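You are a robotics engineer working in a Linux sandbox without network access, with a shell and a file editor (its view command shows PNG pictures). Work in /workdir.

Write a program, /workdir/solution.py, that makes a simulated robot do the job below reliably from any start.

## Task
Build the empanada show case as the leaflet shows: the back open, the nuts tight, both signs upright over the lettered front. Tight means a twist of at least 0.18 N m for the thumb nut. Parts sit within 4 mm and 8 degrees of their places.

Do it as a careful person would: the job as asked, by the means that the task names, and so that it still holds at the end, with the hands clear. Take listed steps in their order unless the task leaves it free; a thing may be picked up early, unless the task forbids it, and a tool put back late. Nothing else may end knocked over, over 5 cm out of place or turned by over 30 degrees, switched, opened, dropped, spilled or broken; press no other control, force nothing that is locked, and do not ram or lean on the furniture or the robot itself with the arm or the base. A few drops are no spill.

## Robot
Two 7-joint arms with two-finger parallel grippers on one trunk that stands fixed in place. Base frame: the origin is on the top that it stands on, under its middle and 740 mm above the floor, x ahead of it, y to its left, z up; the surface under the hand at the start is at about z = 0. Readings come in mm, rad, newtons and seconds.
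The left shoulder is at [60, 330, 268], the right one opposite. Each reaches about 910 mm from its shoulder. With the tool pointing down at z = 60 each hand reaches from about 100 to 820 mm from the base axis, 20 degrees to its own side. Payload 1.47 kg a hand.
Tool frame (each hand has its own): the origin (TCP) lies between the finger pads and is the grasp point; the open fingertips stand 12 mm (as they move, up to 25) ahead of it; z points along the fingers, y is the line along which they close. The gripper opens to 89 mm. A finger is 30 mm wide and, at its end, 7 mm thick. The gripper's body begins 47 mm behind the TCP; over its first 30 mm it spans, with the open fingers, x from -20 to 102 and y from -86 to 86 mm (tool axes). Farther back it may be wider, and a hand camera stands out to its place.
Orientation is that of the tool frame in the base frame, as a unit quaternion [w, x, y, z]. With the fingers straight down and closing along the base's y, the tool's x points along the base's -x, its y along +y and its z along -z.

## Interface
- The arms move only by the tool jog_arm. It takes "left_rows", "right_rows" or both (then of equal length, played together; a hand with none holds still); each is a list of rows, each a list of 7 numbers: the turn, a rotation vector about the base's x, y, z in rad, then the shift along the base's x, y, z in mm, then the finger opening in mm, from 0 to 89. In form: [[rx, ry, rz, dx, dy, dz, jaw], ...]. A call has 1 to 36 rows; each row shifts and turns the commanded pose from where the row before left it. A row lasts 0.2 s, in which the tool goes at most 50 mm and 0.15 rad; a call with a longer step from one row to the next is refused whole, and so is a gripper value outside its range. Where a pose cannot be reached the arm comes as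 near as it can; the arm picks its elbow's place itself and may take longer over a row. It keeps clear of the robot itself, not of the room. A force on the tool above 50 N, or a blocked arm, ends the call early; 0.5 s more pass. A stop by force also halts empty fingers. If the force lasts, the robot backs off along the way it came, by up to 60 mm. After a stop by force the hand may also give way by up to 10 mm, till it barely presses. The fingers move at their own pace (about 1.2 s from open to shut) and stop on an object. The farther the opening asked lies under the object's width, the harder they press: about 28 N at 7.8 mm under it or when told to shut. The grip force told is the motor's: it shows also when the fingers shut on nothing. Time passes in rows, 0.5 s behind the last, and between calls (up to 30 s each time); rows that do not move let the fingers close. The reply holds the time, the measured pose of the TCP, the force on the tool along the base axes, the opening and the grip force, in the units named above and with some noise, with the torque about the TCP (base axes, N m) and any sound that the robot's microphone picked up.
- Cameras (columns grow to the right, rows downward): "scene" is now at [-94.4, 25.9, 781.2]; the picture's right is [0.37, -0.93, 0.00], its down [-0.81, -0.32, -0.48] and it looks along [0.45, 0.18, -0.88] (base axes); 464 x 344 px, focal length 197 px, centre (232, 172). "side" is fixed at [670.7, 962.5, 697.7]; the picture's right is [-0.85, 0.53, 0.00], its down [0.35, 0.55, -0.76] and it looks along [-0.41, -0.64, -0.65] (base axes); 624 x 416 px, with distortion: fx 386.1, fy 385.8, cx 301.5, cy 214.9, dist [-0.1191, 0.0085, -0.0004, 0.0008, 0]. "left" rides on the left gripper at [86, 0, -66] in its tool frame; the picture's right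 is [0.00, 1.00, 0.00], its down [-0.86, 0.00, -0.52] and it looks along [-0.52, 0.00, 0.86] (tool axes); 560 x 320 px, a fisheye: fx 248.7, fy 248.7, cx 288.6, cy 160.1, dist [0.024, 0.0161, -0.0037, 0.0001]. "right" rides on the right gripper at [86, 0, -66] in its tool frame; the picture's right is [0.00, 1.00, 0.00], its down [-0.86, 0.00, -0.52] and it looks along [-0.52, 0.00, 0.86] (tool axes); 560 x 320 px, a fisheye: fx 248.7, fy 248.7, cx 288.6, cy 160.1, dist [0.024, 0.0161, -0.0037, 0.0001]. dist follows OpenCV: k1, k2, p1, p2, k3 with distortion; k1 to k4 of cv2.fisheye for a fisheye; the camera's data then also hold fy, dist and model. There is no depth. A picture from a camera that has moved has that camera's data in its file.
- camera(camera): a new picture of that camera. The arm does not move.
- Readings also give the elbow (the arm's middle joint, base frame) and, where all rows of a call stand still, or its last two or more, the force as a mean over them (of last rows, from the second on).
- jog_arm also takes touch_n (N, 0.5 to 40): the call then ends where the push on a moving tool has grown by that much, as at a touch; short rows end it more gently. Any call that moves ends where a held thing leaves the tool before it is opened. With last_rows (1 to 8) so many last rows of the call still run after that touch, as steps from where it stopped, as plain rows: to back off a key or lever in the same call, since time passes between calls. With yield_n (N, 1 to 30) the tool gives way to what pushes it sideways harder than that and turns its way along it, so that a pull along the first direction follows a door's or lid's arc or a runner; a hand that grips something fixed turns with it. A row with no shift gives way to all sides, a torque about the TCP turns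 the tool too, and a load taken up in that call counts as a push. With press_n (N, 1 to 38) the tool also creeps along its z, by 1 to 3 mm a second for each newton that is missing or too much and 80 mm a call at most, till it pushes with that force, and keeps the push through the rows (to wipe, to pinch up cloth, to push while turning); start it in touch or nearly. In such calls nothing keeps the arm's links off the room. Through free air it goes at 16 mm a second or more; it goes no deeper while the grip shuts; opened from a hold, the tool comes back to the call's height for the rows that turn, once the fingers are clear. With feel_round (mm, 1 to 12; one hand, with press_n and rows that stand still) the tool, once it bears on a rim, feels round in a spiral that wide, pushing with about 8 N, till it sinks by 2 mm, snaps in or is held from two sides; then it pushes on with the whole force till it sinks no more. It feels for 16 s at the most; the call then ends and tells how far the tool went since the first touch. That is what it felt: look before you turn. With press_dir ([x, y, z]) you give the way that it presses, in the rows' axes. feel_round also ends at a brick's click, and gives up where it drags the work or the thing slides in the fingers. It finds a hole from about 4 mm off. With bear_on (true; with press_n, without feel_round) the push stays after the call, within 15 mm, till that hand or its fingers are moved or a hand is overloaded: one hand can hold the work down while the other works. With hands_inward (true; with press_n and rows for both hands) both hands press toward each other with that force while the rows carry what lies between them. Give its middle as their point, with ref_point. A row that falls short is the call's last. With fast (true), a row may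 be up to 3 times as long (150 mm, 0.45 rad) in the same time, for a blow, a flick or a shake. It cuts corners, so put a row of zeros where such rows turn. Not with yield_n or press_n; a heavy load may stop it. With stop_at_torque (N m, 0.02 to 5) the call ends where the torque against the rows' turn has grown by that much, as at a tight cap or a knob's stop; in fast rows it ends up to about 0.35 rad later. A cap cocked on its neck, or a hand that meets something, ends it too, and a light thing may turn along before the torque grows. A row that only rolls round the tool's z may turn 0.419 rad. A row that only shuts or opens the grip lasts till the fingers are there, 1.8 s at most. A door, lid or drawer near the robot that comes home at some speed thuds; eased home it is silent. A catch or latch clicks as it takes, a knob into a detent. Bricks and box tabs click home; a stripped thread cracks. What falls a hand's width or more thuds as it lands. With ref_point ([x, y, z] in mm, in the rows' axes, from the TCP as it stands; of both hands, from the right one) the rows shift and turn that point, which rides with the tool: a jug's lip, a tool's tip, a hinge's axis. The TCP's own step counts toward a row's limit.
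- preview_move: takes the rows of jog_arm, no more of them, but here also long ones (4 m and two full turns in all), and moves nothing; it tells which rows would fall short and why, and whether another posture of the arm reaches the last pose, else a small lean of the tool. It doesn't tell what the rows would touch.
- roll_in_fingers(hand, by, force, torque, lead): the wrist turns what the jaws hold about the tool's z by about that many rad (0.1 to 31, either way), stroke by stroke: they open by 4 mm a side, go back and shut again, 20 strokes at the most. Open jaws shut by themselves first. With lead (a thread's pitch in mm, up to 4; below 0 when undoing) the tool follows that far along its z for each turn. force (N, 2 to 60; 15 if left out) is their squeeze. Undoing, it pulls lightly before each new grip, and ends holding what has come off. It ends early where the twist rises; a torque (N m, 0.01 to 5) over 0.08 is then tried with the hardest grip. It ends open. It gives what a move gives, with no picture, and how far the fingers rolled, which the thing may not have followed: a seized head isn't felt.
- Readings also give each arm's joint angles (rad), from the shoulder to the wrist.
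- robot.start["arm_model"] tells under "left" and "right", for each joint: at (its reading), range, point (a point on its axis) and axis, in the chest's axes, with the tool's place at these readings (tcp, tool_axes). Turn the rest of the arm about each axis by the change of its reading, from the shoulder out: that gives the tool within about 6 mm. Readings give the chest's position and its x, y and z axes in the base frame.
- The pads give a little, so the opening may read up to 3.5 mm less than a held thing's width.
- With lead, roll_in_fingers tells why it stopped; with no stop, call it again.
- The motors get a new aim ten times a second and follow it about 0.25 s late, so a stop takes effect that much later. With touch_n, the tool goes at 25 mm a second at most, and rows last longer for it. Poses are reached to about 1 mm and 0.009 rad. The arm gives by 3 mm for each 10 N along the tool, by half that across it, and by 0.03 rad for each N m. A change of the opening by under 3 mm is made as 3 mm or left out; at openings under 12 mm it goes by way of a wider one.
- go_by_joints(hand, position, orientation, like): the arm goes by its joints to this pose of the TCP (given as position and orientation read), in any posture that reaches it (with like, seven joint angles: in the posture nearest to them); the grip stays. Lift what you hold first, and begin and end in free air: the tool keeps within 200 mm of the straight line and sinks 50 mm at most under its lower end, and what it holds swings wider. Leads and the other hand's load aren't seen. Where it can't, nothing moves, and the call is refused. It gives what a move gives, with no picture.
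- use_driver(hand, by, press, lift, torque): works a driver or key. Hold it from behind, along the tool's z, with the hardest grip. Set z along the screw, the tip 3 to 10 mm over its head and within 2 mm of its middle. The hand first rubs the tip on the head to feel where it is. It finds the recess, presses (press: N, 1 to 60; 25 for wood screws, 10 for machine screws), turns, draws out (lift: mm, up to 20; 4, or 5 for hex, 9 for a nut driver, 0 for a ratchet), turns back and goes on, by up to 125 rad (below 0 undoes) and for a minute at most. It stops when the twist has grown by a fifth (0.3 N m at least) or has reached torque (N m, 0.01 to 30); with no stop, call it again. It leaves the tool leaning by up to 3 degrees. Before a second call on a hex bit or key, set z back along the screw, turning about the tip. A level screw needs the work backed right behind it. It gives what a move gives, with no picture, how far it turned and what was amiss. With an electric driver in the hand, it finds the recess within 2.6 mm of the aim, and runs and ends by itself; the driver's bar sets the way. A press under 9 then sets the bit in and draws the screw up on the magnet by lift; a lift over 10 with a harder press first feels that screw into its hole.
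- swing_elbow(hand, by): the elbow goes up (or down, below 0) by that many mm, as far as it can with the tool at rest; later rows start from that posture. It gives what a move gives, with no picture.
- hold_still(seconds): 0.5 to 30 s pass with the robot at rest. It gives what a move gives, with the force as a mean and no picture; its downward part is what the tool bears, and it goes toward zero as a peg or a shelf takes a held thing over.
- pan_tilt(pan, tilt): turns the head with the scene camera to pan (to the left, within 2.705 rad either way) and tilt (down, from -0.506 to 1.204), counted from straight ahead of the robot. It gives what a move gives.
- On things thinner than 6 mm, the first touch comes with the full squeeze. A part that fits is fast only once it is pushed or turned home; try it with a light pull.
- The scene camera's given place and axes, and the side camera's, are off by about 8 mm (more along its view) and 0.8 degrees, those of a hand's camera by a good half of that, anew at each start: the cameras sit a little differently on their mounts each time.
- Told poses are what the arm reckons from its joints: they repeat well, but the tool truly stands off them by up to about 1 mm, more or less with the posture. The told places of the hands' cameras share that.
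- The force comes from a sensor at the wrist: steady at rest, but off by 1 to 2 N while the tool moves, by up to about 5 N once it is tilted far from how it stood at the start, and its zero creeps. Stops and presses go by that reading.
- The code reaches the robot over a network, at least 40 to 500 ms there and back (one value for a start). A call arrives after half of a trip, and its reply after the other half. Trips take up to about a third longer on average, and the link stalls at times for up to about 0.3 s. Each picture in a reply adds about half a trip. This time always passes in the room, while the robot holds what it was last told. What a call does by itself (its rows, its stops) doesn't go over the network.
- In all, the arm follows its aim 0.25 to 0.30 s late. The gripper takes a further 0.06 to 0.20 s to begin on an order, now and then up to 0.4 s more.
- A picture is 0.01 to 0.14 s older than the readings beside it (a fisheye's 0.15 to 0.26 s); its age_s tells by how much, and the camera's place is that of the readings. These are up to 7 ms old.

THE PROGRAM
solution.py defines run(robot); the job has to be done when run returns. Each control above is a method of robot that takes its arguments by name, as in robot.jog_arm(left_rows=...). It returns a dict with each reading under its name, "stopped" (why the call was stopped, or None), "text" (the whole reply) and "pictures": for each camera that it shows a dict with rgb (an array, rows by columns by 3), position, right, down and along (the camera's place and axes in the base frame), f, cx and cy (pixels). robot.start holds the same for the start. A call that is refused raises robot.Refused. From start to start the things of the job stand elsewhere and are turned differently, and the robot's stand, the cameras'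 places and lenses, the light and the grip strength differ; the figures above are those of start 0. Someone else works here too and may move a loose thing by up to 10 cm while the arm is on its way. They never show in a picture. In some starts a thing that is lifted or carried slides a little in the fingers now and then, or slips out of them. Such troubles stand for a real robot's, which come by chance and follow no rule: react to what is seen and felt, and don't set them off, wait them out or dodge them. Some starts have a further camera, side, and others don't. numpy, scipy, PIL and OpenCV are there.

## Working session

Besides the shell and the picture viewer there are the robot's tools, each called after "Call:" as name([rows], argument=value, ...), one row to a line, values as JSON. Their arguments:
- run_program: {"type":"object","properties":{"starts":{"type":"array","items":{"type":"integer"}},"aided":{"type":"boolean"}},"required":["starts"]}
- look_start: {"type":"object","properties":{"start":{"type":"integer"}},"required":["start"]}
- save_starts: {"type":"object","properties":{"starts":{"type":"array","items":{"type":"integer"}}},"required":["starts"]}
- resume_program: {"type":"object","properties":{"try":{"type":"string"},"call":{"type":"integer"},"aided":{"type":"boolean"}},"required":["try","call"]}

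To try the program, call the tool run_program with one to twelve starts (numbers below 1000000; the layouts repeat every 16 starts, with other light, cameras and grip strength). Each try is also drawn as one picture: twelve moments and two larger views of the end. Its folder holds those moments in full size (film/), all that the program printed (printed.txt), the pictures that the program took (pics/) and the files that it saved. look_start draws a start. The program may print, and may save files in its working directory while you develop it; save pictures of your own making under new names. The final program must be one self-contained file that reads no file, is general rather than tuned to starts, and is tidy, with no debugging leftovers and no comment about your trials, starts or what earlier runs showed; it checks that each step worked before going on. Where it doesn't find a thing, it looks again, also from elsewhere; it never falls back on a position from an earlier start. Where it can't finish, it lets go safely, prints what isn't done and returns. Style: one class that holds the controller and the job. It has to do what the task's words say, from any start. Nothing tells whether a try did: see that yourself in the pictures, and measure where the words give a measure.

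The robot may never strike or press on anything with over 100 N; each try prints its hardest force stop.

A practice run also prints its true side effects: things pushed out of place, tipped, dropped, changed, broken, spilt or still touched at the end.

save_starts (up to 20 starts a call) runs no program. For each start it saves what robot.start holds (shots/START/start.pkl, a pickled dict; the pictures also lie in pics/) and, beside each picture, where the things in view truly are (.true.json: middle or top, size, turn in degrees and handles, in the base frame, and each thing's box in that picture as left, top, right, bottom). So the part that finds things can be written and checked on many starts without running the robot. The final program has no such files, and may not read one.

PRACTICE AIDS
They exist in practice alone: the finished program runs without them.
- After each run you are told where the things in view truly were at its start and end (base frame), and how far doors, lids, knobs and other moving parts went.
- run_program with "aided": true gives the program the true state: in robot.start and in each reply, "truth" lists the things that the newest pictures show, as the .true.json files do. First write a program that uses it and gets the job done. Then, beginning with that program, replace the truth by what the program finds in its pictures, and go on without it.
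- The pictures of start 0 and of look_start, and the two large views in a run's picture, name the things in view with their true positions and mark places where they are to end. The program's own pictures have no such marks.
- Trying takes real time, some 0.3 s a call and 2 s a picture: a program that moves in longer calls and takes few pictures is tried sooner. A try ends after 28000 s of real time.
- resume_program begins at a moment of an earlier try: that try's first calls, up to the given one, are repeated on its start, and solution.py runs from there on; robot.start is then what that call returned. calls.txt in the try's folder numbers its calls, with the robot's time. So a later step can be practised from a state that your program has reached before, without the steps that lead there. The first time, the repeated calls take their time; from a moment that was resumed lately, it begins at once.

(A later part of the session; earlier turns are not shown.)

```bash
cd /workdir && cat src/a_head.py src/b_move.py
```

```text
"""Builds the empanada show case.

Things are found in the pictures of a hand camera: roughly by colour and shape on
a plan of the table, then exactly by fitting their edges. Lengths are in mm and
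angles in degrees. Poses are 4 x 4 matrices in the robot's base frame. A thing's
own frame lies in the middle of its underside, with x along its length; the case
has its lettered front towards its -y.
"""
import itertools
from contextlib import suppress
from functools import lru_cache
from types import SimpleNamespace

import cv2
import numpy as np
from numpy.linalg import inv, norm
from scipy.ndimage import gaussian_filter
from scipy.optimize import least_squares
from scipy.spatial.transform import Rotation

# Half length, half width and height.
SIZE = {
    'base': (120, 80, 27), 'roof': (120, 80, 8), 'whole case': (120, 80, 147), 'tray': (75, 42.5, 20),
    'tea light': (19, 19, 16), 'nut': (13, 13, 13), 'post': (12, 12, 120),
    'long pane': (94.5, 2, 118), 'short pane': (54.5, 2, 118),
    'black sign': (28, 3, 44), 'yellow sign': (28, 3, 44),
    'post rack': (113.5, 20, 8), 'pane rack': (109, 56, 8), 'sign rack': (39, 39.5, 8),
}
COUNT = {'tea light': 2, 'post': 4, 'short pane': 2, 'nut': 4}
ROUND = ('tea light', 'nut')
PANES = ('long pane', 'short pane')
SIGNS = ('black sign', 'yellow sign')
RACKS = {
    'pane rack': [('long pane', 0, 45), ('short pane', 45, 0), ('short pane', -45, -45)],
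    'post rack': [('post', x, 0) for x in (-90, -30, 30, 90)],
    'sign rack': [('yellow sign', 0, 24), ('black sign', 0, -24)],
}
RODS = [(102, -62), (102, 62), (-102, 62), (-102, -62)]
RINGS = (-28, 28)
HOLDERS = {'black sign': (-42, -52), 'yellow sign': (42, -52)}
HANDLE = 4  # how far the roof's handle lies behind its middle
DECK, LEDGE, EAVES, ROOF_TOP, HOLDER_TOP, ROD_TOP = 27, 53, 147, 155, 166, 167  # heights of the case
COLLAR = 4  # height of the narrow foot of a nut
PITCH = 1.0  # of the rods' thread
TIGHT = 0.24  # N m

# Height of the TCP over the thing's underside, its width there, and the opening to come with.
GRASP = {
    'tea light': (31, 38, 58), 'tray': (16.5, 85, 89), 'post': (105, 24, 42),
    'long pane': (105, 4, 24), 'short pane': (105, 4, 24), 'roof': (37, 20, 46),
    'nut': (28.5, 26, 46), 'black sign': (46, 6, 24), 'yellow sign': (46, 6, 24),
}
SEARCH = (0, 1.2, -1.2, 2.4, -2.4, 0.6, -0.6, 3.6, -3.6)  # sideways offsets at which a slot is tried
CRUISE = 315  # height at which the TCP crosses the table
ELBOW = 500  # height under which the elbow is swung up again
SURVEY = [(400, 560, 180), (300, 400, 90), (400, 300, 180), (300, 200, -90),
          (220, -20, -90), (300, -170, 180), (380, 0, 180)]  # x, y and yaw of the hand

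# Colour contrasts that mark an edge; ANY takes every change of colour.
RED, WARM, YELLOW, DARK, BLACK, ANY = (1, -.5, -.5), (1, 0, -1), (.3, .7, -1), (-.5, -.5, 0), (-1.3, 0, .8), (0, 0, 0)

DOWN = np.diag([-1.0, 1.0, -1.0, 1.0])  # the tool with its fingers straight down
TABLE = ((0, -360), (640, 720))  # the area in which things are sought
BENCH = ((210, -180), (360, 560))  # the area in which things may be set down


class Trouble(Exception):
    """A step did not go as planned."""


class OutOfReach(Trouble):
    """The arm could not follow."""


class Thing(SimpleNamespace):
    """A part or a rack: its kind, its pose, and its slot (rack, x, y) if it stands in one."""

    def __init__(self, kind, where, slot=None):
        super().__init__(kind=kind, where=where, slot=slot)

    @property
    def astray(self):
        """Whether it is neither in its rack nor, if it has none, upright on the table."""
        if self.kind in ('post', *PANES, *SIGNS):
            return not self.slot
        return norm(self.where[2] - [0, 0, 1, 0]) > 0.01


def pose(x=0, y=0, z=0, roll=0, pitch=0, yaw=0):
    """A shift and a turn, the latter given as a rotation vector."""
    matrix = np.eye(4)
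    matrix[:3, :3] = cv2.Rodrigues(np.radians([float(roll), pitch, yaw]))[0]
    matrix[:3, 3] = x, y, z
    return matrix


def at(frame, points):
    return np.asarray(points, float) @ frame[:3, :3].T + frame[:3, 3]


def heading(frame):
    return np.degrees(np.arctan2(frame[1, 0], frame[0, 0]))


def slant(frame):
    """How far a frame's z is from the upright, up or down."""
    return np.degrees(np.arccos(min(1, abs(frame[2, 2]))))


def apart(a, b):
    """Distance of two poses in plan."""
    return norm(a[:2, 3] - b[:2, 3])


def difference(a, b):
    """The shift and the rotation vector that lead from pose a to pose b."""
    return np.r_[b[:3, 3] - a[:3, 3], Rotation.from_matrix(b[:3, :3] @ a[:3, :3].T).as_rotvec(degrees=True)]


def between(a, b, share):
    change = share * difference(a, b)
    result = pose(0, 0, 0, *change[3:]) @ a
    result[:3, 3] = a[:3, 3] + change[:3]
    return result


def nearest(poses, other):
    return min(poses, key=lambda where: norm(difference(where, other)[3:]))


def halves(kind):
    return np.multiply(SIZE[kind], (1, 1, 0.5))


def middle(kind, where):
    return where @ pose(z=halves(kind)[2])


def flipped(kind, where):
    """The pose of a thing turned upside down in its place."""
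    return where @ pose(z=SIZE[kind][2], roll=180)


def turns(kind):
    """The turns about the upright after which a thing has the same outline."""
    return range(0, 360, 15 if kind in ROUND else 90 if kind in ('post', 'sign rack') else 180)


def ramp(value, zero, one):
    return np.clip((value - zero) / (one - zero), 0, 1)


def fingertip(opening):
    """How far the fingertips stand ahead of the TCP."""
    return np.interp(opening, (0, 26, 38, 60, 89), (24.7, 25.2, 24.2, 21.0, 12.2))


def block(low, high, step):
    """Points that fill a box."""
    axes = [np.linspace(a, b, int(np.ceil((b - a) / step)) + 1) for a, b in zip(low, high)]
    return np.stack(np.meshgrid(*axes), -1).reshape(-1, len(axes))


@lru_cache(maxsize=16)
def hand_points(opening):
    """Points that fill the hand and its camera, in the tool's frame."""
    gap, tip = opening / 2, fingertip(opening)
    finger = np.vstack([block((-15, gap, tip - 14), (15, gap + 8, tip), 6),
                        block((-15, gap, tip - 40), (15, gap + 16, tip - 14), 8),
                        block((-15, gap, -47), (15, gap + 44, tip - 42), 8)])
    boxes = [((-22, -42 - gap, -77), (22, 42 + gap, -47)), ((-42, -58, -250), (42, 58, -77)),
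             ((70, -17, -100), (115, 17, -47)), ((-57, -20, -135), (100, 20, -77))]
    return np.vstack([finger, finger * [1, -1, 1], *(block(low, high, 10) for low, high in boxes)])


def bulk(kind):
    """Upright boxes that hold a thing: rows of x, y, half length, half width and height."""
    boxes = [(0, 0, *SIZE[kind])]
    if kind == 'base':
        boxes += [(x, y, 3, 3, ROD_TOP) for x, y in RODS] + [(x, 0, 12, 48, LEDGE + 9) for x in (-70, 70)]
    if kind == 'roof':
        boxes += [(0, HANDLE, 28, 10, 34)] + [(x, y, 32, 7, 19) for x, y in HOLDERS.values()]
    if kind == 'tray':
        boxes = [(0, 0, 75, 42.5, 2)] + [box for k in (1, -1) for box in ((71 * k, 0, 4, 42.5, 20), (0, 38.5 * k, 75, 4, 20))]
    for part, x, y in RACKS.get(kind, []):
        boxes += [(x, y, 3, 3, 26) if part == 'post' else (x, y, SIZE[part][0] + 7, 9, 26 if part in PANES else 20)]
    return boxes


def corners(kind):
    """The corners of a thing, about its middle."""
    return halves(kind) * list(itertools.product((-1, 1), repeat=3))


def rested(kind, where, slack):
    """A pose made level and put on the table, where that raises or lowers no corner by more than the slack."""
    centre = middle(kind, where)
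    axis = abs(centre[2, :3]).argmax()
    x, y, _ = np.degrees(centre[:3, axis] * np.sign(centre[2, axis]))
    level = pose(*centre[:3, 3], roll=y, pitch=-x) @ pose(*-centre[:3, 3]) @ centre
    if abs(at(level, corners(kind)) - at(centre, corners(kind)))[:, 2].max() > slack:
        return where
    if level[2, 3] < halves(kind)[axis] + slack:
        level[2, 3] = halves(kind)[axis]
    return level @ pose(z=-halves(kind)[2])


def pinches(kind, where, leans):
    """Tool poses that take a post or a sign by its flanks near its top, leaning by some angles from its upright.

    One corner of the fingertips reaches nearly across the thing. A post has two tops.
    """
    if kind == 'post':
        height, depth, tip, ends, sides = 98, 9, 25, (where, flipped(kind, where)), turns(kind)
    else:
        height, depth, tip, ends, sides = 37, 2.5, 21.5, (where,), (90, 270)
    return [end @ pose(z=height, yaw=turn) @ pose(-side * depth, pitch=side * lean) @ pose(15 * side, 0, tip) @ DOWN
            if lean <= 90 else end @ pose(z=height - 30, yaw=turn) @ pose(-side * depth, pitch=side * lean) @ pose(-15 * side, 0, tip) @ DOWN
            for end in ends for turn in sides for side in (1, -1) for lean in leans]


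def rim_pinches(kind, where, lean, inset):
    """Tool poses that take a round thing by its rim, leaning by an angle from its upright.

    Its middle lies inside the fingertips' corner that is away from the camera, by an inset.
    """
    centre = where @ pose(z=(SIZE[kind][2] + COLLAR * (kind == 'nut')) / 2)
    spin = np.degrees(np.arctan2(where[2, 1], where[2, 0]))  # keeps the fingers' closing line level
    return [centre @ pose(yaw=spin + turn) @ pose(pitch=-lean) @ pose(inset - 16, 0, 27 - 1.25 * inset) @ DOWN
            for turn in (turns(kind) if slant(where) < 45 else (0, 180))]


def edge_bites(kind, where):
    """Places at which a pane can be taken and then stood upright.

    Each is the pane's pose with that edge as its top, a frame on the edge with z towards the hand and y on the
    upper side, the turn of the hand that keeps its camera off the pane, and how far the hand is from square.
    """
    half, _, height = SIZE[kind]
    places = [(x, height, 0, 0) for x in np.linspace(17 - half, half - 17, 7)]
    for k in (1, -1):
        places += [(k * x, height, k * lean, lean) for x in (0, half / 2, half - 12) for lean in (22, 45)]
        places += [(k * half, height - down, k * 55, 35) for down in (15, 40)]
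    bites = []
    for end in (where, flipped(kind, where)):
        end = end @ pose(yaw=180 * (end[2, 1] < 0))
        bites += [(end, end @ pose(x, 0, z, pitch=lean), side, askew)
                  for x, z, lean, askew in places for side in (0, 180) if lean * (side - 90) <= 0]
    return bites


def moved(frame, edges):
    return np.c_[at(frame, edges[:, :3]), edges[:, 3:6] @ frame[:3, :3].T, edges[:, 6:]]


# An edge is a row of point, direction and contrast, with the thing on its left.

def line(a, b, count, contrast=ANY):
    a, b = np.array(a, float), np.array(b, float)
    share = (np.arange(count)[:, None] + 0.5) / count
    return np.hstack([a + share * (b - a), np.tile([*(b - a) / norm(b - a), *contrast], (count, 1))])


def circle(x, y, z, radius, count, contrast=ANY):
    angle = np.linspace(0, 2 * np.pi, count, endpoint=False)
    c, s, o = np.cos(angle), np.sin(angle), np.zeros(count)
    return np.c_[x + radius * c, y + radius * s, z + o, -s, c, o, np.tile(contrast, (count, 1))]


def rounded(edges, radius, eye):
    """The outline, seen from the eye, of edges that are rounded by a radius."""
    outward = np.cross(edges[:, 3:6], eye - edges[:, :3])
    return np.c_[edges[:, :3] + radius * outward / norm(outward, axis=1)[:, None], edges[:, 3:]]


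def tube(axis, radius, eye):
    return rounded(np.vstack([axis, axis * [1, 1, 1, -1, -1, -1, 1, 1, 1]]), radius, eye)


def rim(half_x, half_y, top, inset, step, contrast=ANY, foot=None, eye=None, x=0, y=0):
    """The sides of a rectangle; with a foot, those that face the eye are taken down there."""
    sides = []
    for normal, out, half in (((1, 0), half_x, half_y), ((0, 1), half_y, half_x),
                              ((-1, 0), half_x, half_y), ((0, -1), half_y, half_x)):
        centre = np.array([x + out * normal[0], y + out * normal[1], top], float)
        if foot is not None and (eye - centre)[:2] @ normal > 0:
            centre[2] = foot
        along = np.array([-normal[1], normal[0], 0]) * max(half - inset, 0.5)
        sides.append(line(centre - along, centre + along, max(2, int(2 * norm(along) / step)), contrast))
    return np.vstack(sides)


def flanks(half_x, half_y, low, high, count, eye, contrast=ANY):
    """The two upright edges that bound a box as seen from the eye."""
    feet = np.array(list(itertools.product((-half_x, half_x), (-half_y, half_y))))
    sight = (feet - eye[:2]) @ [1, 1j]
    bearing = np.angle(sight / -(eye[0] + 1j * eye[1]))
    left, right = feet[bearing.argmax()], feet[bearing.argmin()]
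    return np.vstack([line((*left, high), (*left, low), count, contrast),
                      line((*right, low), (*right, high), count, contrast)])


def trim(kind):
    """The red lines on a pane: left, right, top and bottom."""
    x = SIZE[kind][0] - 13.6
    return np.vstack([line((side, 0, 20), (side, 0, 98), 16, RED) for side in (-x, x)]
                     + [line((6 - x, 0, z), (x - 6, 0, z), 24, RED) for z in (109.5, 8.5)])


def silhouette(kind, eye, contrast):
    """The edges that bound a box-shaped thing as seen from the eye."""
    edges = []
    for shift in range(3):
        frame = pose(z=SIZE[kind][2] / 2)
        frame[:3, :3] = np.roll(np.eye(3), shift, 1)
        a, b, c = np.roll(halves(kind), shift)
        edges.append(moved(frame, flanks(a, b, -0.9 * c, 0.9 * c, int(c / 3) + 1, at(inv(frame), eye), contrast)))
    return np.vstack(edges)


def drum(radius, low, high, count, eye):
    """The edges of a cylinder that show from an eye."""
    ends = []
    for z, shows in ((high, eye[2] > high), (low, eye[2] < low)):
        end = circle(0, 0, z, radius - 0.3 * shows, count)
        facing = ((eye - end[:, :3]) * end[:, :3])[:, :2].sum(1) > 0
        ends.append(end if shows else end[facing][::2])
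    return np.vstack(ends)


def outline(kind, eye, fallen):
    """The edges of a thing that show from an eye, both in the thing's frame."""
    if kind == 'ring':
        return tube(circle(0, 0, 3, 21.9, 20, YELLOW), 2.2, eye)
    if kind == 'rod':
        return tube(line((0, 0, 60), (0, 0, 150), 14), 2.8, eye)
    if kind == 'rod tip':
        return np.vstack([tube(line((0, 0, 155), (0, 0, 165), 5), 2.8, eye), circle(0, 0, ROD_TOP, 2.5, 8)])
    half_x, half_y, height = SIZE[kind]
    if kind == 'base':
        bound = rim(half_x - 2.8, half_y - 2.8, height - 2.8, 28, 4, RED, 3.8, eye)
        facing = bound[bound[:, 2] < 10, :]
        brow = np.c_[facing[:, :2] + 1.8 * facing[:, [4, 3]] * [1, -1], np.full(len(facing), height - 0.7), facing[:, 3:]]
        return np.vstack([rounded(bound, 2.8, eye), brow])
    if kind == 'roof':
        return np.vstack([rounded(rim(half_x - 0.5, half_y - 0.5, height - 0.5, 4, 5, WARM, 0.5, eye), 0.5, eye)]
                         + [rim(28.7, 3.6, HOLDER_TOP - EAVES, 1.5, 3, DARK, x=x, y=y) for x, y in HOLDERS.values()])
    if kind in RACKS:
        return rim(half_x, half_y, height, 4, 4, WARM, 0, eye)
< truncated lines 350-405 >
...d)]
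    tint = {'base': 'red', 'tray': 'dark'}.get(kind, 'wood')
    rows = [(tint, height, 1, inside), (tint, height, -1, around)]
    if kind == 'roof':
        front = block((-74, -59), (74, -45), 1)
        rows += [('yellow', 19, 0.3, front), ('yellow', 19, -0.3, -front)]
    return rows


def cloud(kind):
    """How a thing looks in space: its tint, and points about its middle that have that tint and that have not."""
    if kind in PANES:
        inside = trim(kind)[::2, :3] - [0, 0, halves(kind)[2]]
        return 'trim', inside, np.vstack([inside[::2] * 0.75, inside[1::2] * 1.25])
    half = halves(kind)
    spread = (half + 14) * (half > half.min() if kind != 'post' else 1)  # a flat thing counts as its middle plane
    points = np.random.default_rng(0).uniform(-spread, spread, (3000, 3))
    beyond = norm(points, axis=1) - half[0] if kind in ROUND else np.where(spread, abs(points) - half, -99).max(1)
    tint = {'post': 'ribbed', 'black sign': 'black', 'tray': 'dark', 'roof': 'wood'}.get(kind, 'yellow')
    return tint, points[(-12 < beyond) & (beyond < -2)][:50], points[(3 < beyond) & (beyond < 12)][:70]


class Builder:
    """Does the job with the left hand; the right one stays out of the way."""

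    def __init__(self, robot):
        self.robot = robot
        self.reading = dict(robot.start)
        self.mount = np.eye(4)  # the camera's true place, seen from the told one
        self.white = None  # the camera's colour cast
        self.case = None  # pose of the base
        self.loose, self.built = [], []  # things on the table, and on the case in its frame
        self.held = self.hold = None  # the thing in the hand, and its pose in the tool's frame
        self.width, self.opening = 0, 89  # the width of what the fingers last took, and the opening that frees it
        self.cruise = CRUISE
        self.tried = []  # poses of the tool that the present step has used
        self.use('left')

    # ---------------------------------------------------------------- moving

    def use(self, hand):
        self.hand, self.model = hand, self.robot.start['arm_model'][hand]
        self.shoulder = np.add(self.robot.start['chest position'], self.model['point'][0])
        self.aim, self.jaw = self.tool(), min(self.read('width'), 89)

    def call(self, control, **arguments):
        reply = getattr(self.robot, control)(**arguments)
        self.reading.update(reply)
        return reply

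    def read(self, name):
        return self.reading[f'{self.hand}_{name}']

    def tool(self):
        """The measured pose of the tool."""
        tool = pose(*self.read('position'))
        tool[:3, :3] = Rotation.from_quat(np.roll(self.read('orientation'), -1)).as_matrix()
        return tool

    def rows(self, path, jaws):
        changes = [difference(a, b) for a, b in zip([self.aim, *path], path)]
        return [np.r_[np.radians(c[3:]), c[:3], jaw].tolist() for c, jaw in zip(changes, jaws)]

    def follow(self, path, jaws=None, **options):
        """Leads the tool through a path of one pose a row; tells whether nothing stopped it."""
        jaws = jaws or [self.jaw] * len(path)
        for first in range(0, len(path), 36):
            start, part = self.aim, path[first:first + 36]
            reply = self.call('jog_arm', **{f'{self.hand}_rows': self.rows(part, jaws[first:])}, **options)
            self.aim, self.jaw = part[-1], jaws[first + len(part) - 1]
            short = 'out of reach' in reply['text']
            if "on the row's line" in reply['text']:
                passed = [between(a, b, k / 20) for a, b in zip([start, *part], part) for k in range(21)]
                self.aim = min(passed, key=lambda where: norm(difference(where, self.tool())))
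            elif reply['stopped'] or short or 'press_n' in options:
                self.aim = self.tool()
            if self.held and not self.gripping():
                kind, self.held = self.held.kind, None
                self.loose.append(Thing(kind, pose(z=1) @ self.aim @ self.hold))
                raise Trouble(f'the {kind} left the fingers')
            if short:
                raise OutOfReach('the arm could not reach')
            if reply['stopped']:
                return False
        return True

    def straight(self, target, step):
        change = difference(self.aim, target)
        count = int(max(norm(change[:3]) / step, norm(change[3:]) / min(step, 8))) + 1
        return [between(self.aim, target, (k + 1) / count) for k in range(count)]

    def lead(self, target, step, **options):
        """Moves straight; an arm that falls short gets more tries to find a place for its elbow."""
        for _ in range(2):
            with suppress(OutOfReach):
                return self.follow(self.straight(target, step), **options)
        return self.follow(self.straight(target, step), **options)

    def move(self, target, step=40):
        """Moves straight through free air."""
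        for _ in range(2):
            if not self.lead(target, step):
                raise Trouble('the hand met something')
            miss = difference(target, self.tool())
            if norm(miss[:3]) < 2 and norm(miss[3:]) < 1:
                return
            self.aim = self.tool()  # a press has left the commanded pose elsewhere

    def touch(self, target, force=3, step=3):
        """Moves slowly and straight; tells whether the tool touched something on its way."""
        return not self.lead(target, step, touch_n=force)

    def feel(self, radius):
        """Feels round for the way in, pressing down."""
        self.follow([self.aim] * 3, press_n=8, feel_round=radius)

    def grip(self, opening):
        self.follow([self.aim], [float(np.clip(opening, 0, 89))])

    def gripping(self):
        return -2.5 < self.read('width') - self.width < 2

    def backed(self, tool):
        """The tool drawn back along its fingers and up to cruising height."""
        tool = tool @ pose(z=np.clip((self.cruise - tool[2, 3]) / tool[2, 2], -160, 0))
        return pose(z=max(0, self.cruise - tool[2, 3])) @ tool

    def polar(self, tool):
        """A pose as bearing and distance from the shoulder, height, and twist of the wrist."""
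        x, y = tool[:2, 3] - self.shoulder[:2]
        bearing, yaw = np.degrees([np.arctan2(y, x), np.arctan2(-tool[0, 1], tool[1, 1])])
        return np.array([bearing, np.hypot(x, y), tool[2, 3], (yaw - bearing) % 360 - 180])

    def upright(self, bearing, distance, height, twist):
        return (pose(*self.shoulder[:2], yaw=bearing) @ pose(distance, 0, height, yaw=twist + 180)) @ DOWN

    def posture(self, target):
        """Joint angles for a pose, with the elbow over the line from shoulder to hand if the wrist allows it."""
        points, axes = np.array(self.model['point']), np.array(self.model['axis'])
        home = pose(*self.model['tcp'])
        home[:3, :3] = np.transpose(self.model['tool_axes'])

        def miss(angles):
            arm = pose(*self.robot.start['chest position'])
            for turn, point, axis in zip(np.degrees(angles - self.model['at']), points, axes):
                arm = arm @ pose(*point, *turn * axis) @ pose(*-point)
            return np.r_[((arm @ home - target) / [1, 1, 1, 300]).ravel(), angles[2] / 30, max(0, abs(angles[6]) - 2.9)]

        bearing, _, _, twist = np.radians(self.polar(target))
        return least_squares(miss, [bearing * axes[0, 2], 0, 0, 1.8, 0, 1.4, twist * axes[6, 2]]).x

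    def rise(self):
        """Draws the hand back to cruising height, if need be towards the middle of the table."""
        for share in (0, 0.2, 0.5):
            if self.aim[2, 3] < self.cruise - 3:
                target = self.backed(self.aim)
                target[:2, 3] += share * (np.mean(TABLE, 0) - target[:2, 3])
                with suppress(OutOfReach):
                    self.move(target)

    def sweep(self, target, shares):
        """Poses on a way round the shoulder to a target, at shares of that way."""
        start, end = self.polar(self.aim), self.polar(target)
        leans = inv(self.upright(*start)) @ self.aim, inv(self.upright(*end)) @ target
        return [self.upright(*start + share * (end - start)) @ between(*leans, share) for share in shares]

    def glide(self, target):
        """Sweeps round the shoulder to a pose, starting and stopping gently."""
        coarse = self.sweep(target, np.linspace(0, 1, 11))
        pace = max(max(norm(change[:3]) / 46, norm(change[3:]) / 8) for change in map(difference, coarse, coarse[1:]))
        speeds = np.r_[0.3, 0.7, np.ones(int(10 * pace)), 0.7, 0.3]
        if not self.follow(self.sweep(target, np.cumsum(speeds) / speeds.sum())):
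            raise Trouble('the hand met something')

    def travel(self, target):
        """Rises, then crosses the table to a high pose: by the joints, or with a load in an even sweep."""
        self.rise()
        if not self.held:
            turn = np.roll(Rotation.from_matrix(target[:3, :3]).as_quat(), 1)
            with suppress(self.robot.Refused):
                stopped = self.call('go_by_joints', hand=self.hand, position=target[:3, 3].tolist(),
                                    orientation=turn.tolist(), like=self.posture(target).tolist())['stopped']
                self.aim = self.tool() if stopped else target
                if not stopped:
                    return
        for share in (1 / 3, 1 / 2, 1) if max(slant(self.aim), slant(target)) > 8 else (1,):
            self.glide(self.sweep(target, [share])[0])
            if self.read('elbow')[2] < ELBOW:  # it drifts aside on the way, most of all if the hand leans
                with suppress(self.robot.Refused):
                    self.call('swing_elbow', hand=self.hand, by=200)

    # ---------------------------------------------------------------- choosing poses

    def things(self, ignore=None):
        """The kind and pose of all that is known."""
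        return ([(thing.kind, thing.where) for thing in self.loose if thing is not ignore]
                + [(thing.kind, self.case @ thing.where) for thing in self.built]
                + [('base', self.case)] + [('whole case', self.case)] * len(self.has('roof')))

    def fellows(self, kind):
        return [(other, where) for other, where in self.things() if other == kind]

    @staticmethod
    def gaps(points, things):
        """How far each of some points keeps from some things."""
        gaps = np.full(len(points), 99.0)
        for kind, where in things:
            if norm(np.clip(where[:3, 3], points.min(0), points.max(0)) - where[:3, 3]) < 250:
                local = at(inv(where), points)
                for x, y, half_x, half_y, top in bulk(kind):
                    gaps = np.minimum(gaps, (abs(local - [x, y, top / 2]) - [half_x, half_y, top / 2]).max(1))
        return gaps

    def room(self, points, ignore=None):
        return self.gaps(points, self.things(ignore)).min()

    def berth(self, points):
        """About how far each of some points keeps from the robot's shoulders and its mast."""
        x, y, z = self.shoulder
        columns = ((x, y, 50, 0, z + 60), (x + 12, y, 61, 0, 30), (x, -y, 64, 0, z),
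                   (x, -y, 125, z - 90, z + 130), (0, 0, 25, 0, 800), (20, 0, 55, 0, 115))
        return np.min([np.max([norm(points[:, :2] - [x, y], axis=1) - radius, low - points[:, 2], points[:, 2] - high], 0)
                       for x, y, radius, low, high in columns], 0)

    def wrist(self, tool):
        """About where the hand ends, where the wrist bends, and a point of the forearm."""
        end = at(tool, [0, 0, -247])
        inward = np.r_[self.shoulder[:2] - end[:2], 0]
        across = inward - tool[:3, 2] * (inward @ tool[:3, 2])
        bend = end + 76 * across / norm(across)
        return np.array([end, bend, bend + 80 * inward / norm(inward) + [0, 0, 50]])

    def strain(self, tool):
        """How ill a pose suits the arm, in the same coin as millimetres of missing room."""
        reach = norm(self.wrist(tool)[1] - self.shoulder)
        twist = abs(self.polar(tool)[3])
        return max(0, 165 - reach) + max(0, reach - 630) * 2 + max(0, twist - 140) + 40 * (twist > 165)

    def cost(self, tool, opening, ignore=None):
        """How bad a pose is; without room for the hand it is infinitely so.

        Good ones are easy for the arm, upright, not tried yet, and keep away from the leaflet behind the things.
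        """
        if tool[2, 2] > -0.47:
            return np.inf
        back, high = tool @ pose(z=-50), self.backed(tool)
        way = [tool] if slant(tool) < 3 else [tool, back, between(back, high, 0.35)]
        points = np.vstack([at(where, hand_points(opening)) for where in way])
        x, y, z = points.T
        room = min(self.room(points, ignore), self.room(self.wrist(tool), ignore) - 60) if z.min() > 0 else -9
        if room < -1:
            return np.inf
        room = min(room, self.berth(points).min() - 3)
        return (max(0, 20 - room) + 4 * max(0, 4 - room) + 100 * (room < -1) + max(map(self.strain, [*way, high]))
                + sum(max(0, 35 - norm(difference(tool, other)) / 2) for other in self.tried)
                + 12 * (slant(tool) > 8) + slant(tool) / 5 + ((x - 0.3 * z - 400)[y < 330].max(initial=0) / 35) ** 2
                + abs(self.polar(tool)[3] - self.polar(self.aim)[3]) / 120)

    def reachable(self, stops, path=()):
        """Tells whether the tool can follow a path and then go straight to each of some poses."""
        starts = [[self.aim, *path][-1], *stops]
        path = [*path, *(between(a, b, share) for a, b in zip(starts, stops) for share in np.linspace(0, 1, 9)[1:])]
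        rows = self.rows(path, itertools.repeat(self.jaw))
        return 'every row is in reach' in self.call('preview_move', **{f'{self.hand}_rows': rows})['text']

    def go_over(self, groups, opening, ignore=None, lift=0):
        """Brings the hand high over the best of some poses that it can reach and leave, and returns that pose.

        The poses come in groups, of which each is a worse choice than the one before.
        """
        rated = [(self.cost(tool, opening, ignore) + 55 * rank, tool) for rank, tools in enumerate(groups)
                 for tool in sorted(tools, key=lambda tool: self.strain(tool) + 999 * (tool[2, 2] > -0.47))[:240]]
        rated = sorted((pair for pair in rated if pair[0] < np.inf), key=lambda pair: pair[0])
        for rank, (_, tool) in enumerate(rated[:80]):
            high = pose(z=self.cruise - tool[2, 3]) @ tool if self.held else self.backed(tool)
            stops = [tool, pose(z=lift) @ tool, self.backed(pose(z=lift) @ tool)]
            with suppress(OutOfReach):
                if rank < 2 or self.reachable(stops, self.sweep(high, np.linspace(0.1, 1, 10))):
                    self.travel(high)
                    if self.reachable(stops):
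                        return tool
        raise OutOfReach('the arm could not reach')
```

```bash
cd /workdir && sed -n 345,410p src/a_head.py; cat src/b_see.py
```

```text
    if kind == 'roof':
        return np.vstack([rounded(rim(half_x - 0.5, half_y - 0.5, height - 0.5, 4, 5, WARM, 0.5, eye), 0.5, eye)]
                         + [rim(28.7, 3.6, HOLDER_TOP - EAVES, 1.5, 3, DARK, x=x, y=y) for x, y in HOLDERS.values()])
    if kind in RACKS:
        return rim(half_x, half_y, height, 4, 4, WARM, 0, eye)
    if kind == 'tray':
        sides, bends = rim(73.8, 41, height - 0.2, 8, 5, DARK), circle(0, 0, height - 0.2, 6.5, 48, DARK)
        bends[:, :2] += np.sign(bends[:, :2]) * [67.3, 34.5]
        wall_shows = np.cross(sides[:, 3:6], eye - sides[:, :3])[:, 2] > 0.05 * eye[2]
        return np.vstack([sides[wall_shows], bends[np.arange(48) % 12 > 0]])
    if kind in ROUND:
        low = COLLAR * (kind == 'nut')
        edges = [drum(half_x, low, height, 40, eye)]
        if fallen:
            edges.append(tube(line((0, 0, low), (0, 0, height), 4), half_x, eye))
        if kind == 'nut' and eye[2] > height:
            edges.append(circle(0, 0, height, 3, 16))
        if kind == 'nut' and eye[2] < 0:
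            collar = np.vstack([circle(0, 0, z, 7, 24) for z in (0, low)])
            near = ((eye - collar[:, :3]) * collar[:, :3])[:, :2].sum(1) > 2.8 * norm(eye[:2])
            edges += [circle(0, 0, 0, 3.7, 16), collar[near]]
        return np.vstack(edges)
    if kind == 'post' and fallen:
        slot = np.vstack([line((12, y, 5), (12, y, height - 5), 8) for y in (-3.2, 3.2)])
        return np.vstack([moved(pose(yaw=turn), slot) for turn in turns(kind) if at(pose(yaw=-turn), eye)[0] > 0.4 * norm(eye[:2])]
                         + [silhouette(kind, eye, ANY)])
    if kind == 'post':
        quarter = np.vstack([line((11.7, -11, height), (11.7, -4, height), 4),
                             line((11.7, 4, height), (11.7, 11, height), 4),
                             line((11, -3.2, height), (8, -3.2, height), 2),
                             line((8, 3.2, height), (11, 3.2, height), 2),
                             line((6.8, -2.5, height), (6.8, 2.5, height), 2),
                             line((3.7, 2.8, height), (3.7, -2.8, height), 3)])
        return np.vstack([moved(pose(yaw=turn), quarter) for turn in turns(kind)]
                         + [flanks(11.8, 11.8, 4, height - 4, 16, eye)])
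    if kind in PANES:
        return tube(trim(kind)[:None if fallen else -24], 2.2, eye)
    contrast = YELLOW if kind == 'yellow sign' else BLACK
    if fallen:
        return silhouette(kind, eye, contrast)
    top = rim(half_x - 0.3, half_y - 0.3, height, 1, 2.5, contrast)
    far = np.cross(top[:, 3:6], eye - top[:, :3])[:, 2] > 0
    return np.vstack([top[far], flanks(half_x - 0.2, half_y - 0.2, 14, height - 2, 12, eye, contrast)])


def stencil(kind):
    """How a thing looks from above: rows of (tint, height, weight, points in plan)."""
    half_x, half_y, height = SIZE[kind]
    margin = 8 if kind in ROUND else 14
    points = block((-half_x - margin, -half_y - margin), (half_x + margin, half_y + margin), margin / 10)
    if kind in ROUND:
        beyond = norm(points, axis=1) - half_x
    else:
        beyond = (abs(points) - [half_x, half_y]).max(1)
    inside, around = points[beyond < -1], points[(beyond > 3) & (beyond < margin)]
    if kind == 'tea light':
        return [('ring', height, 0.8, points[abs(beyond) < 1]), ('cream', height, 0.4, inside),
                ('cream', height, -0.4, around), ('warm', height, -1, inside), ('dark', height, -0.5, inside)]
    if kind == 'nut':
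        return [('ring', height, 0.5, points[abs(beyond) < 1]), ('yellow', height, 0.6, inside),
                ('warm', height, -0.8, around)]
    tint = {'base': 'red', 'tray': 'dark'}.get(kind, 'wood')
    rows = [(tint, height, 1, inside), (tint, height, -1, around)]
    if kind == 'roof':
        front = block((-74, -59), (74, -45), 1)
        rows += [('yellow', 19, 0.3, front), ('yellow', 19, -0.3, -front)]

    # ---------------------------------------------------------------- pictures

    def develop(self, picture, tool, opening):
        """Turns a picture into a view: white balanced, with the fingers masked out."""
        axes = Rotation.from_matrix(np.array([picture[k] for k in ('right', 'down', 'along')], float).T)
        view = SimpleNamespace(told=pose(*picture['position']), tool=tool, lens=picture, tints=None)
        view.told[:3, :3] = axes.as_matrix()
        rgb = picture['rgb'].astype(np.float32)
        rows, columns = np.indices(rgb.shape[:2])
        view.free = (np.hypot(columns - picture['cx'], rows - picture['cy']) < 1.08 * picture['f']).astype(np.uint8)
        view.free[:3] = view.free[-3:] = view.free[:, :3] = view.free[:, -3:] = 0
        tip, gap = fingertip(opening) + 1, opening / 2 - 1
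        for side in (1, -1):
            for depths, thickness in (((tip - 16, tip), 10), ((tip - 45, tip - 10), 18), ((-60, tip - 38), 46)):
                self.hide(view, at(tool, block((-17, gap, depths[0]), (17, gap + thickness, depths[1]), 9) * [1, side, 1]))
        if self.white is None:
            pixels = rgb[view.free > 0][::7]
            level = pixels.max(1)
            self.white = np.median(pixels[(level > np.median(level)) & (pixels.min(1) > 0.65 * level)], 0)
        view.rgb = rgb * (160 / self.white).astype(np.float32)
        return view

    def hide(self, view, points):
        hull = cv2.convexHull(np.round(self.project(view, points)).astype(np.int32))
        cv2.fillConvexPoly(view.free, hull, 0)

    def project(self, view, points):
        camera = view.told @ self.mount
        local = (points - camera[:3, 3]) @ camera[:3, :3]
        radius = np.hypot(local[..., 0], local[..., 1]) + 1e-9
        angle, lens = np.arctan2(radius, local[..., 2]), view.lens
        scale = angle * np.polyval([*lens['dist'][::-1], 1], angle ** 2) / radius
        return local[..., :2] * scale[..., None] * [lens['f'], lens['fy']] + [lens['cx'], lens['cy']]

    @staticmethod
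    def sample(image, pixels):
        return cv2.remap(image, pixels.astype(np.float32), None, cv2.INTER_LINEAR)

    @staticmethod
    def tints(view):
        """How much each pixel looks like each of the things' colours, from 0 to 1."""
        if view.tints is None:
            r, g, b = np.log(cv2.GaussianBlur(view.rgb, (0, 0), 0.7) + 10).transpose(2, 0, 1)
            warm, hue, light = ramp(r - b, 0.14, 0.34), r - 2 * g + b, np.exp(g) / 170
            red, yellow = ramp(hue, 0.4, 0.6), ramp(r - b, 0.08, 0.25) * ramp(hue, -0.08, -0.25)
            lines = cv2.Canny(np.uint8(np.clip(70 * g - 150, 0, 255)), 12, 20, L2gradient=True) * view.free / np.float32(255)
            streak = cv2.morphologyEx(r - g, cv2.MORPH_TOPHAT, np.ones((7, 7)))
            view.tints = {'warm': warm, 'red': red, 'yellow': yellow, 'wood': warm * (1 - red) * (1 - yellow), 'ring': g,
                          'dark': (1 - warm) * ramp(light, 0.75, 0.5), 'black': (1 - warm) * ramp(light, 0.55, 0.35),
                          'cream': ramp(g - b, 0, 0.05), 'trim': ramp(streak, 0.04, 0.16) * ramp(hue, 0.05, 0.2),
                          'ribbed': ramp(cv2.GaussianBlur(lines, (0, 0), 3), 0.15, 0.25) * ramp(r - b, 0.5, 0.3)}
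        return view.tints

    # ---------------------------------------------------------------- finding things roughly

    def chart(self, views, names, plan, height, weight=0.05):
        """Tints on a level plane, averaged over the views that show each spot."""
        points = np.dstack([plan, np.full(plan.shape[:2], height)])
        totals = dict.fromkeys(names, 0)
        for view in views:
            pixels, sight = self.project(view, points), view.told[:3, 3] - points
            seen = self.sample(view.free, pixels) * sight[..., 2] ** 2 / (sight ** 2).sum(2)
            weight += seen
            for name in names:
                value = self.sample(self.tints(view)[name], pixels)
                if name == 'ring':  # the edges' strength and doubled direction
                    slope = cv2.Sobel(value, -1, 1, 0) + 1j * cv2.Sobel(value, -1, 0, 1)
                    value = slope ** 2 / (abs(slope) ** 2 + 0.02)
                totals[name] += seen * value
        return {name: total / weight for name, total in totals.items()}

    def spot(self, kind, views, taken, count=1, area=TABLE, floor=0):
        """The best places for a kind of thing in an area, as (score, pose), outside the taken things."""
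        cell = 1.5 if kind in ROUND else 4
        plan = np.dstack(np.meshgrid(*(np.arange(low, high, cell) for low, high in zip(*area))))
        rows, layers = stencil(kind), []
        charts = {height: self.chart(views, {row[0] for row in rows if row[1] == height}, plan, floor + height)
                  for height in {row[1] for row in rows}}
        for tint, height, weight, points in rows:
            chart, points = charts[height][tint], points @ [1, 1j] / cell
            if tint == 'ring':
                doubled = weight * points ** 2 / abs(points) ** 2
                layers += [(chart.real, doubled.real, points), (chart.imag, doubled.imag, points)]
            else:
                layers.append((chart, np.full(len(points), weight), points))
        half = int(max(abs(points).max() for _, _, points in layers)) + 2
        size = 2 * half + 1
        best, best_yaw = np.full(plan.shape[:2], -1.0), np.zeros(plan.shape[:2])
        for yaw in [0] if kind in ROUND else range(0, 360 if kind == 'roof' else 180, 4):
            score = 0
            for chart, weights, points in layers:
                turned = np.round(points * np.exp(1j * np.radians(yaw)) + half * (1 + 1j))
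                kernel = np.bincount((turned.imag * size + turned.real).astype(int), weights, size ** 2) / len(points)
                score += cv2.filter2D(np.float32(chart), -1, kernel.reshape(size, size), borderType=cv2.BORDER_CONSTANT)
            best_yaw[score > best], best = yaw, np.maximum(best, score)
        found = []
        while len(found) < count:
            for other, where in taken:
                local = (plan - where[:2, 3]) @ where[:2, :2]
                best[(abs(local) < np.add(SIZE[other][:2], 0.6 * SIZE[kind][1])).all(2)] = -1
            index = np.unravel_index(best.argmax(), best.shape)
            found.append((best[index], pose(*plan[index], floor, yaw=best_yaw[index])))
            taken = [(kind, found[-1][1])]
        return found

    def rummage(self, kind, views, area, count, spacing):
        """The best poses for one more thing of a kind that may lie in any way in an area."""
        if kind == 'tea light':  # it has the table's colour, but its rim shows
            guesses = [guess for floor in range(0, LEDGE + 12, 7) for guess in self.spot(kind, views, self.fellows(kind), 2, area, floor)]
        else:
            guesses = self.match_cloud(kind, views, area)
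        found = []
        for _, where in sorted(guesses, key=lambda guess: -guess[0]):
            if len(found) < count and all(norm((middle(kind, where) - middle(kind, other))[:3, 3]) > spacing for other in found):
                found.append(where)
        return found

    def match_cloud(self, kind, views, area):
        """Poses at which the views agree on the tint of a thing, as (score, pose): drawn at random, then bettered."""
        tint, inside, around = cloud(kind)
        cell, floor, chance = 3, -15, np.random.default_rng(0)
        plan = np.dstack(np.meshgrid(*(np.arange(low, high, cell) for low, high in zip(*area)), indexing='ij'))
        space = np.dstack([np.float32(self.chart(views, [tint], plan, height, 1.0)[tint]) for height in range(floor, 280, cell)])
        origin = np.r_[area[0], floor]
        space = np.pad(gaussian_filter(space ** 2, 0.8), (0, 1))
        cells = np.argwhere(space > 0.03)
        if not len(cells):
            return []
        places = np.float32(origin + cell * cells)
        known = (self.gaps(places, self.things()) < 0) | (self.gaps(places, self.fellows(kind)) < 7) | (self.berth(places) < 0)
        spaces = np.array([space, space])  # for the points inside and around
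        spaces[0][tuple(cells[known].T)] = -0.1
        points, layer = np.vstack([inside, around]) / cell, np.repeat([0, 1], [len(inside), len(around)])
        weights = np.array([1 / len(inside), -1 / len(around)])[layer]

        def rate(middles, turnings):
            axes = turnings.as_matrix()
            index = np.clip(np.round(middles[:, :, None] + axes @ points.T), -1, np.array(space.shape)[:, None] - 1)
            foot = floor + cell * middles[:, 2] - abs(axes[:, 2]) @ halves(kind)
            return spaces[(layer, *index.astype(int).transpose(1, 0, 2))] @ weights + np.minimum(foot + 2, 0) / 100

        odds = np.float64(space[tuple(cells.T)]) ** 2 * ~known + 1e-9
        turnings = Rotation.random(60000, random_state=0)
        middles = chance.choice(cells, 60000, p=odds / odds.sum()) - turnings.apply(chance.choice(inside, 60000) / cell)
        scores = np.concatenate([rate(middles[k:k + 3000], turnings[k:k + 3000]) for k in range(0, 60000, 3000)])
        for keep in np.geomspace(3000, 300, 60 if kind in ROUND else 300).astype(int):
            best = np.argsort(-scores)[:keep]
            middles, turnings, scores = middles[best], turnings[best], scores[best]
            step = np.exp(chance.uniform(-1.5, 1.5, (keep, 1)))
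            shifted = middles + step * chance.normal(0, 0.6, (keep, 3))
            turned = turnings * Rotation.from_rotvec(step * chance.normal(0, 0.05, (keep, 3)))
            rated = rate(shifted, turned)
            gain = rated > scores
            middles[gain], turnings[gain], scores[gain] = shifted[gain], turned[gain], rated[gain]
        return [(score, pose(*origin + cell * centre, *turn) @ pose(z=-halves(kind)[2]))
                for score, centre, turn in zip(scores, middles, turnings.as_rotvec(degrees=True))]

    # ---------------------------------------------------------------- fitting edges

    def probe(self, view, parts, where, reach):
        """The edges of a thing in a view, with the contrast found along each one's normal.

        The thing is given by its kind, or as a list of (kind, pose) of its parts.
        """
        eye = (view.told @ self.mount)[:3, 3]
        edges = np.vstack([moved(place, outline(kind, at(inv(where @ place), eye), slant(where) > 20))
                           for kind, place in ([(parts, pose())] if isinstance(parts, str) else parts)])
        points = at(where, edges[:, :3])
        pixels = self.project(view, points)
        along = self.project(view, at(where, edges[:, :3] + 0.3 * edges[:, 3:6])) - pixels
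        along /= norm(along, axis=1)[:, None] + 1e-9
        normal = along[:, ::-1] * [1, -1]
        steps = np.arange(-2 * reach - 2, 2 * reach + 3) / 2
        path = pixels[:, None] + steps[:, None] * normal[:, None]
        colour = sum(self.sample(view.rgb, path + k * along[:, None]) for k in (-1, 0, 1)) / 3
        slope = (colour[:, 4:] + colour[:, 3:-1] - colour[:, 1:-3] - colour[:, :-4]) / 3
        contrast = np.where(edges[:, 6:].any(1)[:, None], np.einsum('ijk,ik->ij', slope, edges[:, 6:]),
                            norm(slope, axis=2) / 1.7) * self.sample(view.free, path[:, 2:-2])
        seen = self.sample(view.free, pixels[None])[0] > 0
        return SimpleNamespace(view=view, points=points[seen], pixels=pixels[seen], normal=normal[seen],
                               contrast=contrast[seen], steps=steps[2:-2])

    @staticmethod
    def peaks(probe):
        """For each edge, the offset in pixels to the clearest contrast near it, and whether there is one."""
        value, steps = probe.contrast, probe.steps
        crest = (value[:, 1:-1] >= value[:, :-2]) & (value[:, 1:-1] >= value[:, 2:])
        index = (value[:, 1:-1] * crest * np.exp(-0.6 * (steps[1:-1] / steps[-1]) ** 2)).argmax(1) + 1
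        before, top, after = (value[np.arange(len(value)), index + k] for k in (-1, 0, 1))
        offset = steps[index] + 0.25 * np.clip((before - after) / np.minimum(before - 2 * top + after, -1e-6), -1, 1)
        return offset, (top >= np.maximum(before, after)) & (top > 3)

    def slopes(self, probe, moves):
        """How far each edge shifts along its normal, in pixels, under each of some small moves."""
        return np.array([((self.project(probe.view, at(move, probe.points)) - probe.pixels) * probe.normal).sum(1)
                         for move in moves]).T

    @staticmethod
    def solve(slopes, offsets, stiffness, drift):
        """A least-squares step that gives little weight to stray edges; stiffness holds back the drift."""
        step = np.zeros(slopes.shape[1])
        for spread in (1.5, 0.8, 0.5, 0.5):
            weighted = slopes.T / (1 + ((offsets - slopes @ step) / spread) ** 2)
            step = np.linalg.solve(weighted @ slopes + np.diag(stiffness), weighted @ offsets - stiffness * drift)
        return step

    def fit(self, parts, guess, views, doubt, frame=None):
        """Refines a pose that may be off by doubt (x, y, z, roll, pitch, yaw in the frame's axes).

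        Returns the pose and the share of the visible edges that the pictures bear out.
        """
        frame = guess if frame is None else frame
        free = np.flatnonzero(doubt)
        axes, doubt, change = np.eye(6)[free], np.array(doubt, float)[free], np.zeros(len(free))
        moves = [frame @ pose(*axis / 10) @ inv(frame) for axis in axes]
        for search in (1, 0.25, 0, 0, 0):
            where = frame @ pose(*change @ axes) @ inv(frame) @ guess
            probes = [self.probe(view, parts, where, 40 if search else 2) for view in views]
            if sum(len(probe.points) for probe in probes) < 12:
                return guess, 0.0
            slopes = 10 * np.vstack([self.slopes(probe, moves) for probe in probes])
            if search:
                pixels = search * doubt * np.percentile(abs(slopes), 90, axis=0)
                counts = np.clip(np.ceil(pixels / 0.8), 1, 11 if len(free) < 4 else 3).astype(int)
                trials = block(-counts, counts, 1) * search * doubt / counts
                trials = trials[np.random.default_rng(0).permutation(len(trials))[:15000]]
                value = np.vstack([probe.contrast for probe in probes]).clip(0)
                value = cv2.GaussianBlur(value / (value + 10), (21, 1), max(0.5, (pixels / counts).max()))
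                cells = np.clip(2 * trials @ slopes.T + 80.5, 0, 160).astype(int)
                score = value[np.arange(len(value)), cells].mean(1)
                change += trials[(score - 0.01 * norm((change + trials) / doubt, axis=1)).argmax()]
            else:
                offsets, found = map(np.concatenate, zip(*map(self.peaks, probes)))
                change += self.solve(slopes[found], offsets[found], 1 / doubt ** 2, change)
        return frame @ pose(*change @ axes) @ inv(frame) @ guess, np.mean(found & (abs(offsets) < 1))

    def align_camera(self, views, base):
        """Finds how the hand's camera sits on its mount from views all round the base; returns the base's pose."""
        small = [pose(*axis / 10) for axis in np.eye(6)]
        drift = np.zeros(9 + 3 * len(views))
        stiffness = np.r_[np.full(9, 0.01), np.full(3 * len(views), 10.0)]
        wobble = drift[9:].reshape(-1, 3)  # the arm stands a little differently in each view
        for reach in (9, 7, 5, 3, 2, 2, 2):
            rows, offsets = [], []
            for k, view in enumerate(views):
                probe = self.probe(view, self.landmarks(), pose(*wobble[k]) @ base, reach)
                offset, found = self.peaks(probe)
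                camera = view.told @ self.mount
                row = np.zeros((len(offset), len(drift)))
                row[:, :6] = self.slopes(probe, [camera @ inv(move) @ inv(camera) for move in small])
                row[:, 6:9] = self.slopes(probe, [base @ small[i] @ inv(base) for i in (0, 1, 5)])
                row[:, 9 + 3 * k:12 + 3 * k] = self.slopes(probe, small[:3])
                rows.append(10 * row[found])
                offsets.append(offset[found])
            step = self.solve(np.vstack(rows), np.concatenate(offsets), stiffness, drift)
            drift += step
            self.mount = self.mount @ pose(*step[:6])
            base = base @ pose(step[6], step[7], yaw=step[8])
        return base
```

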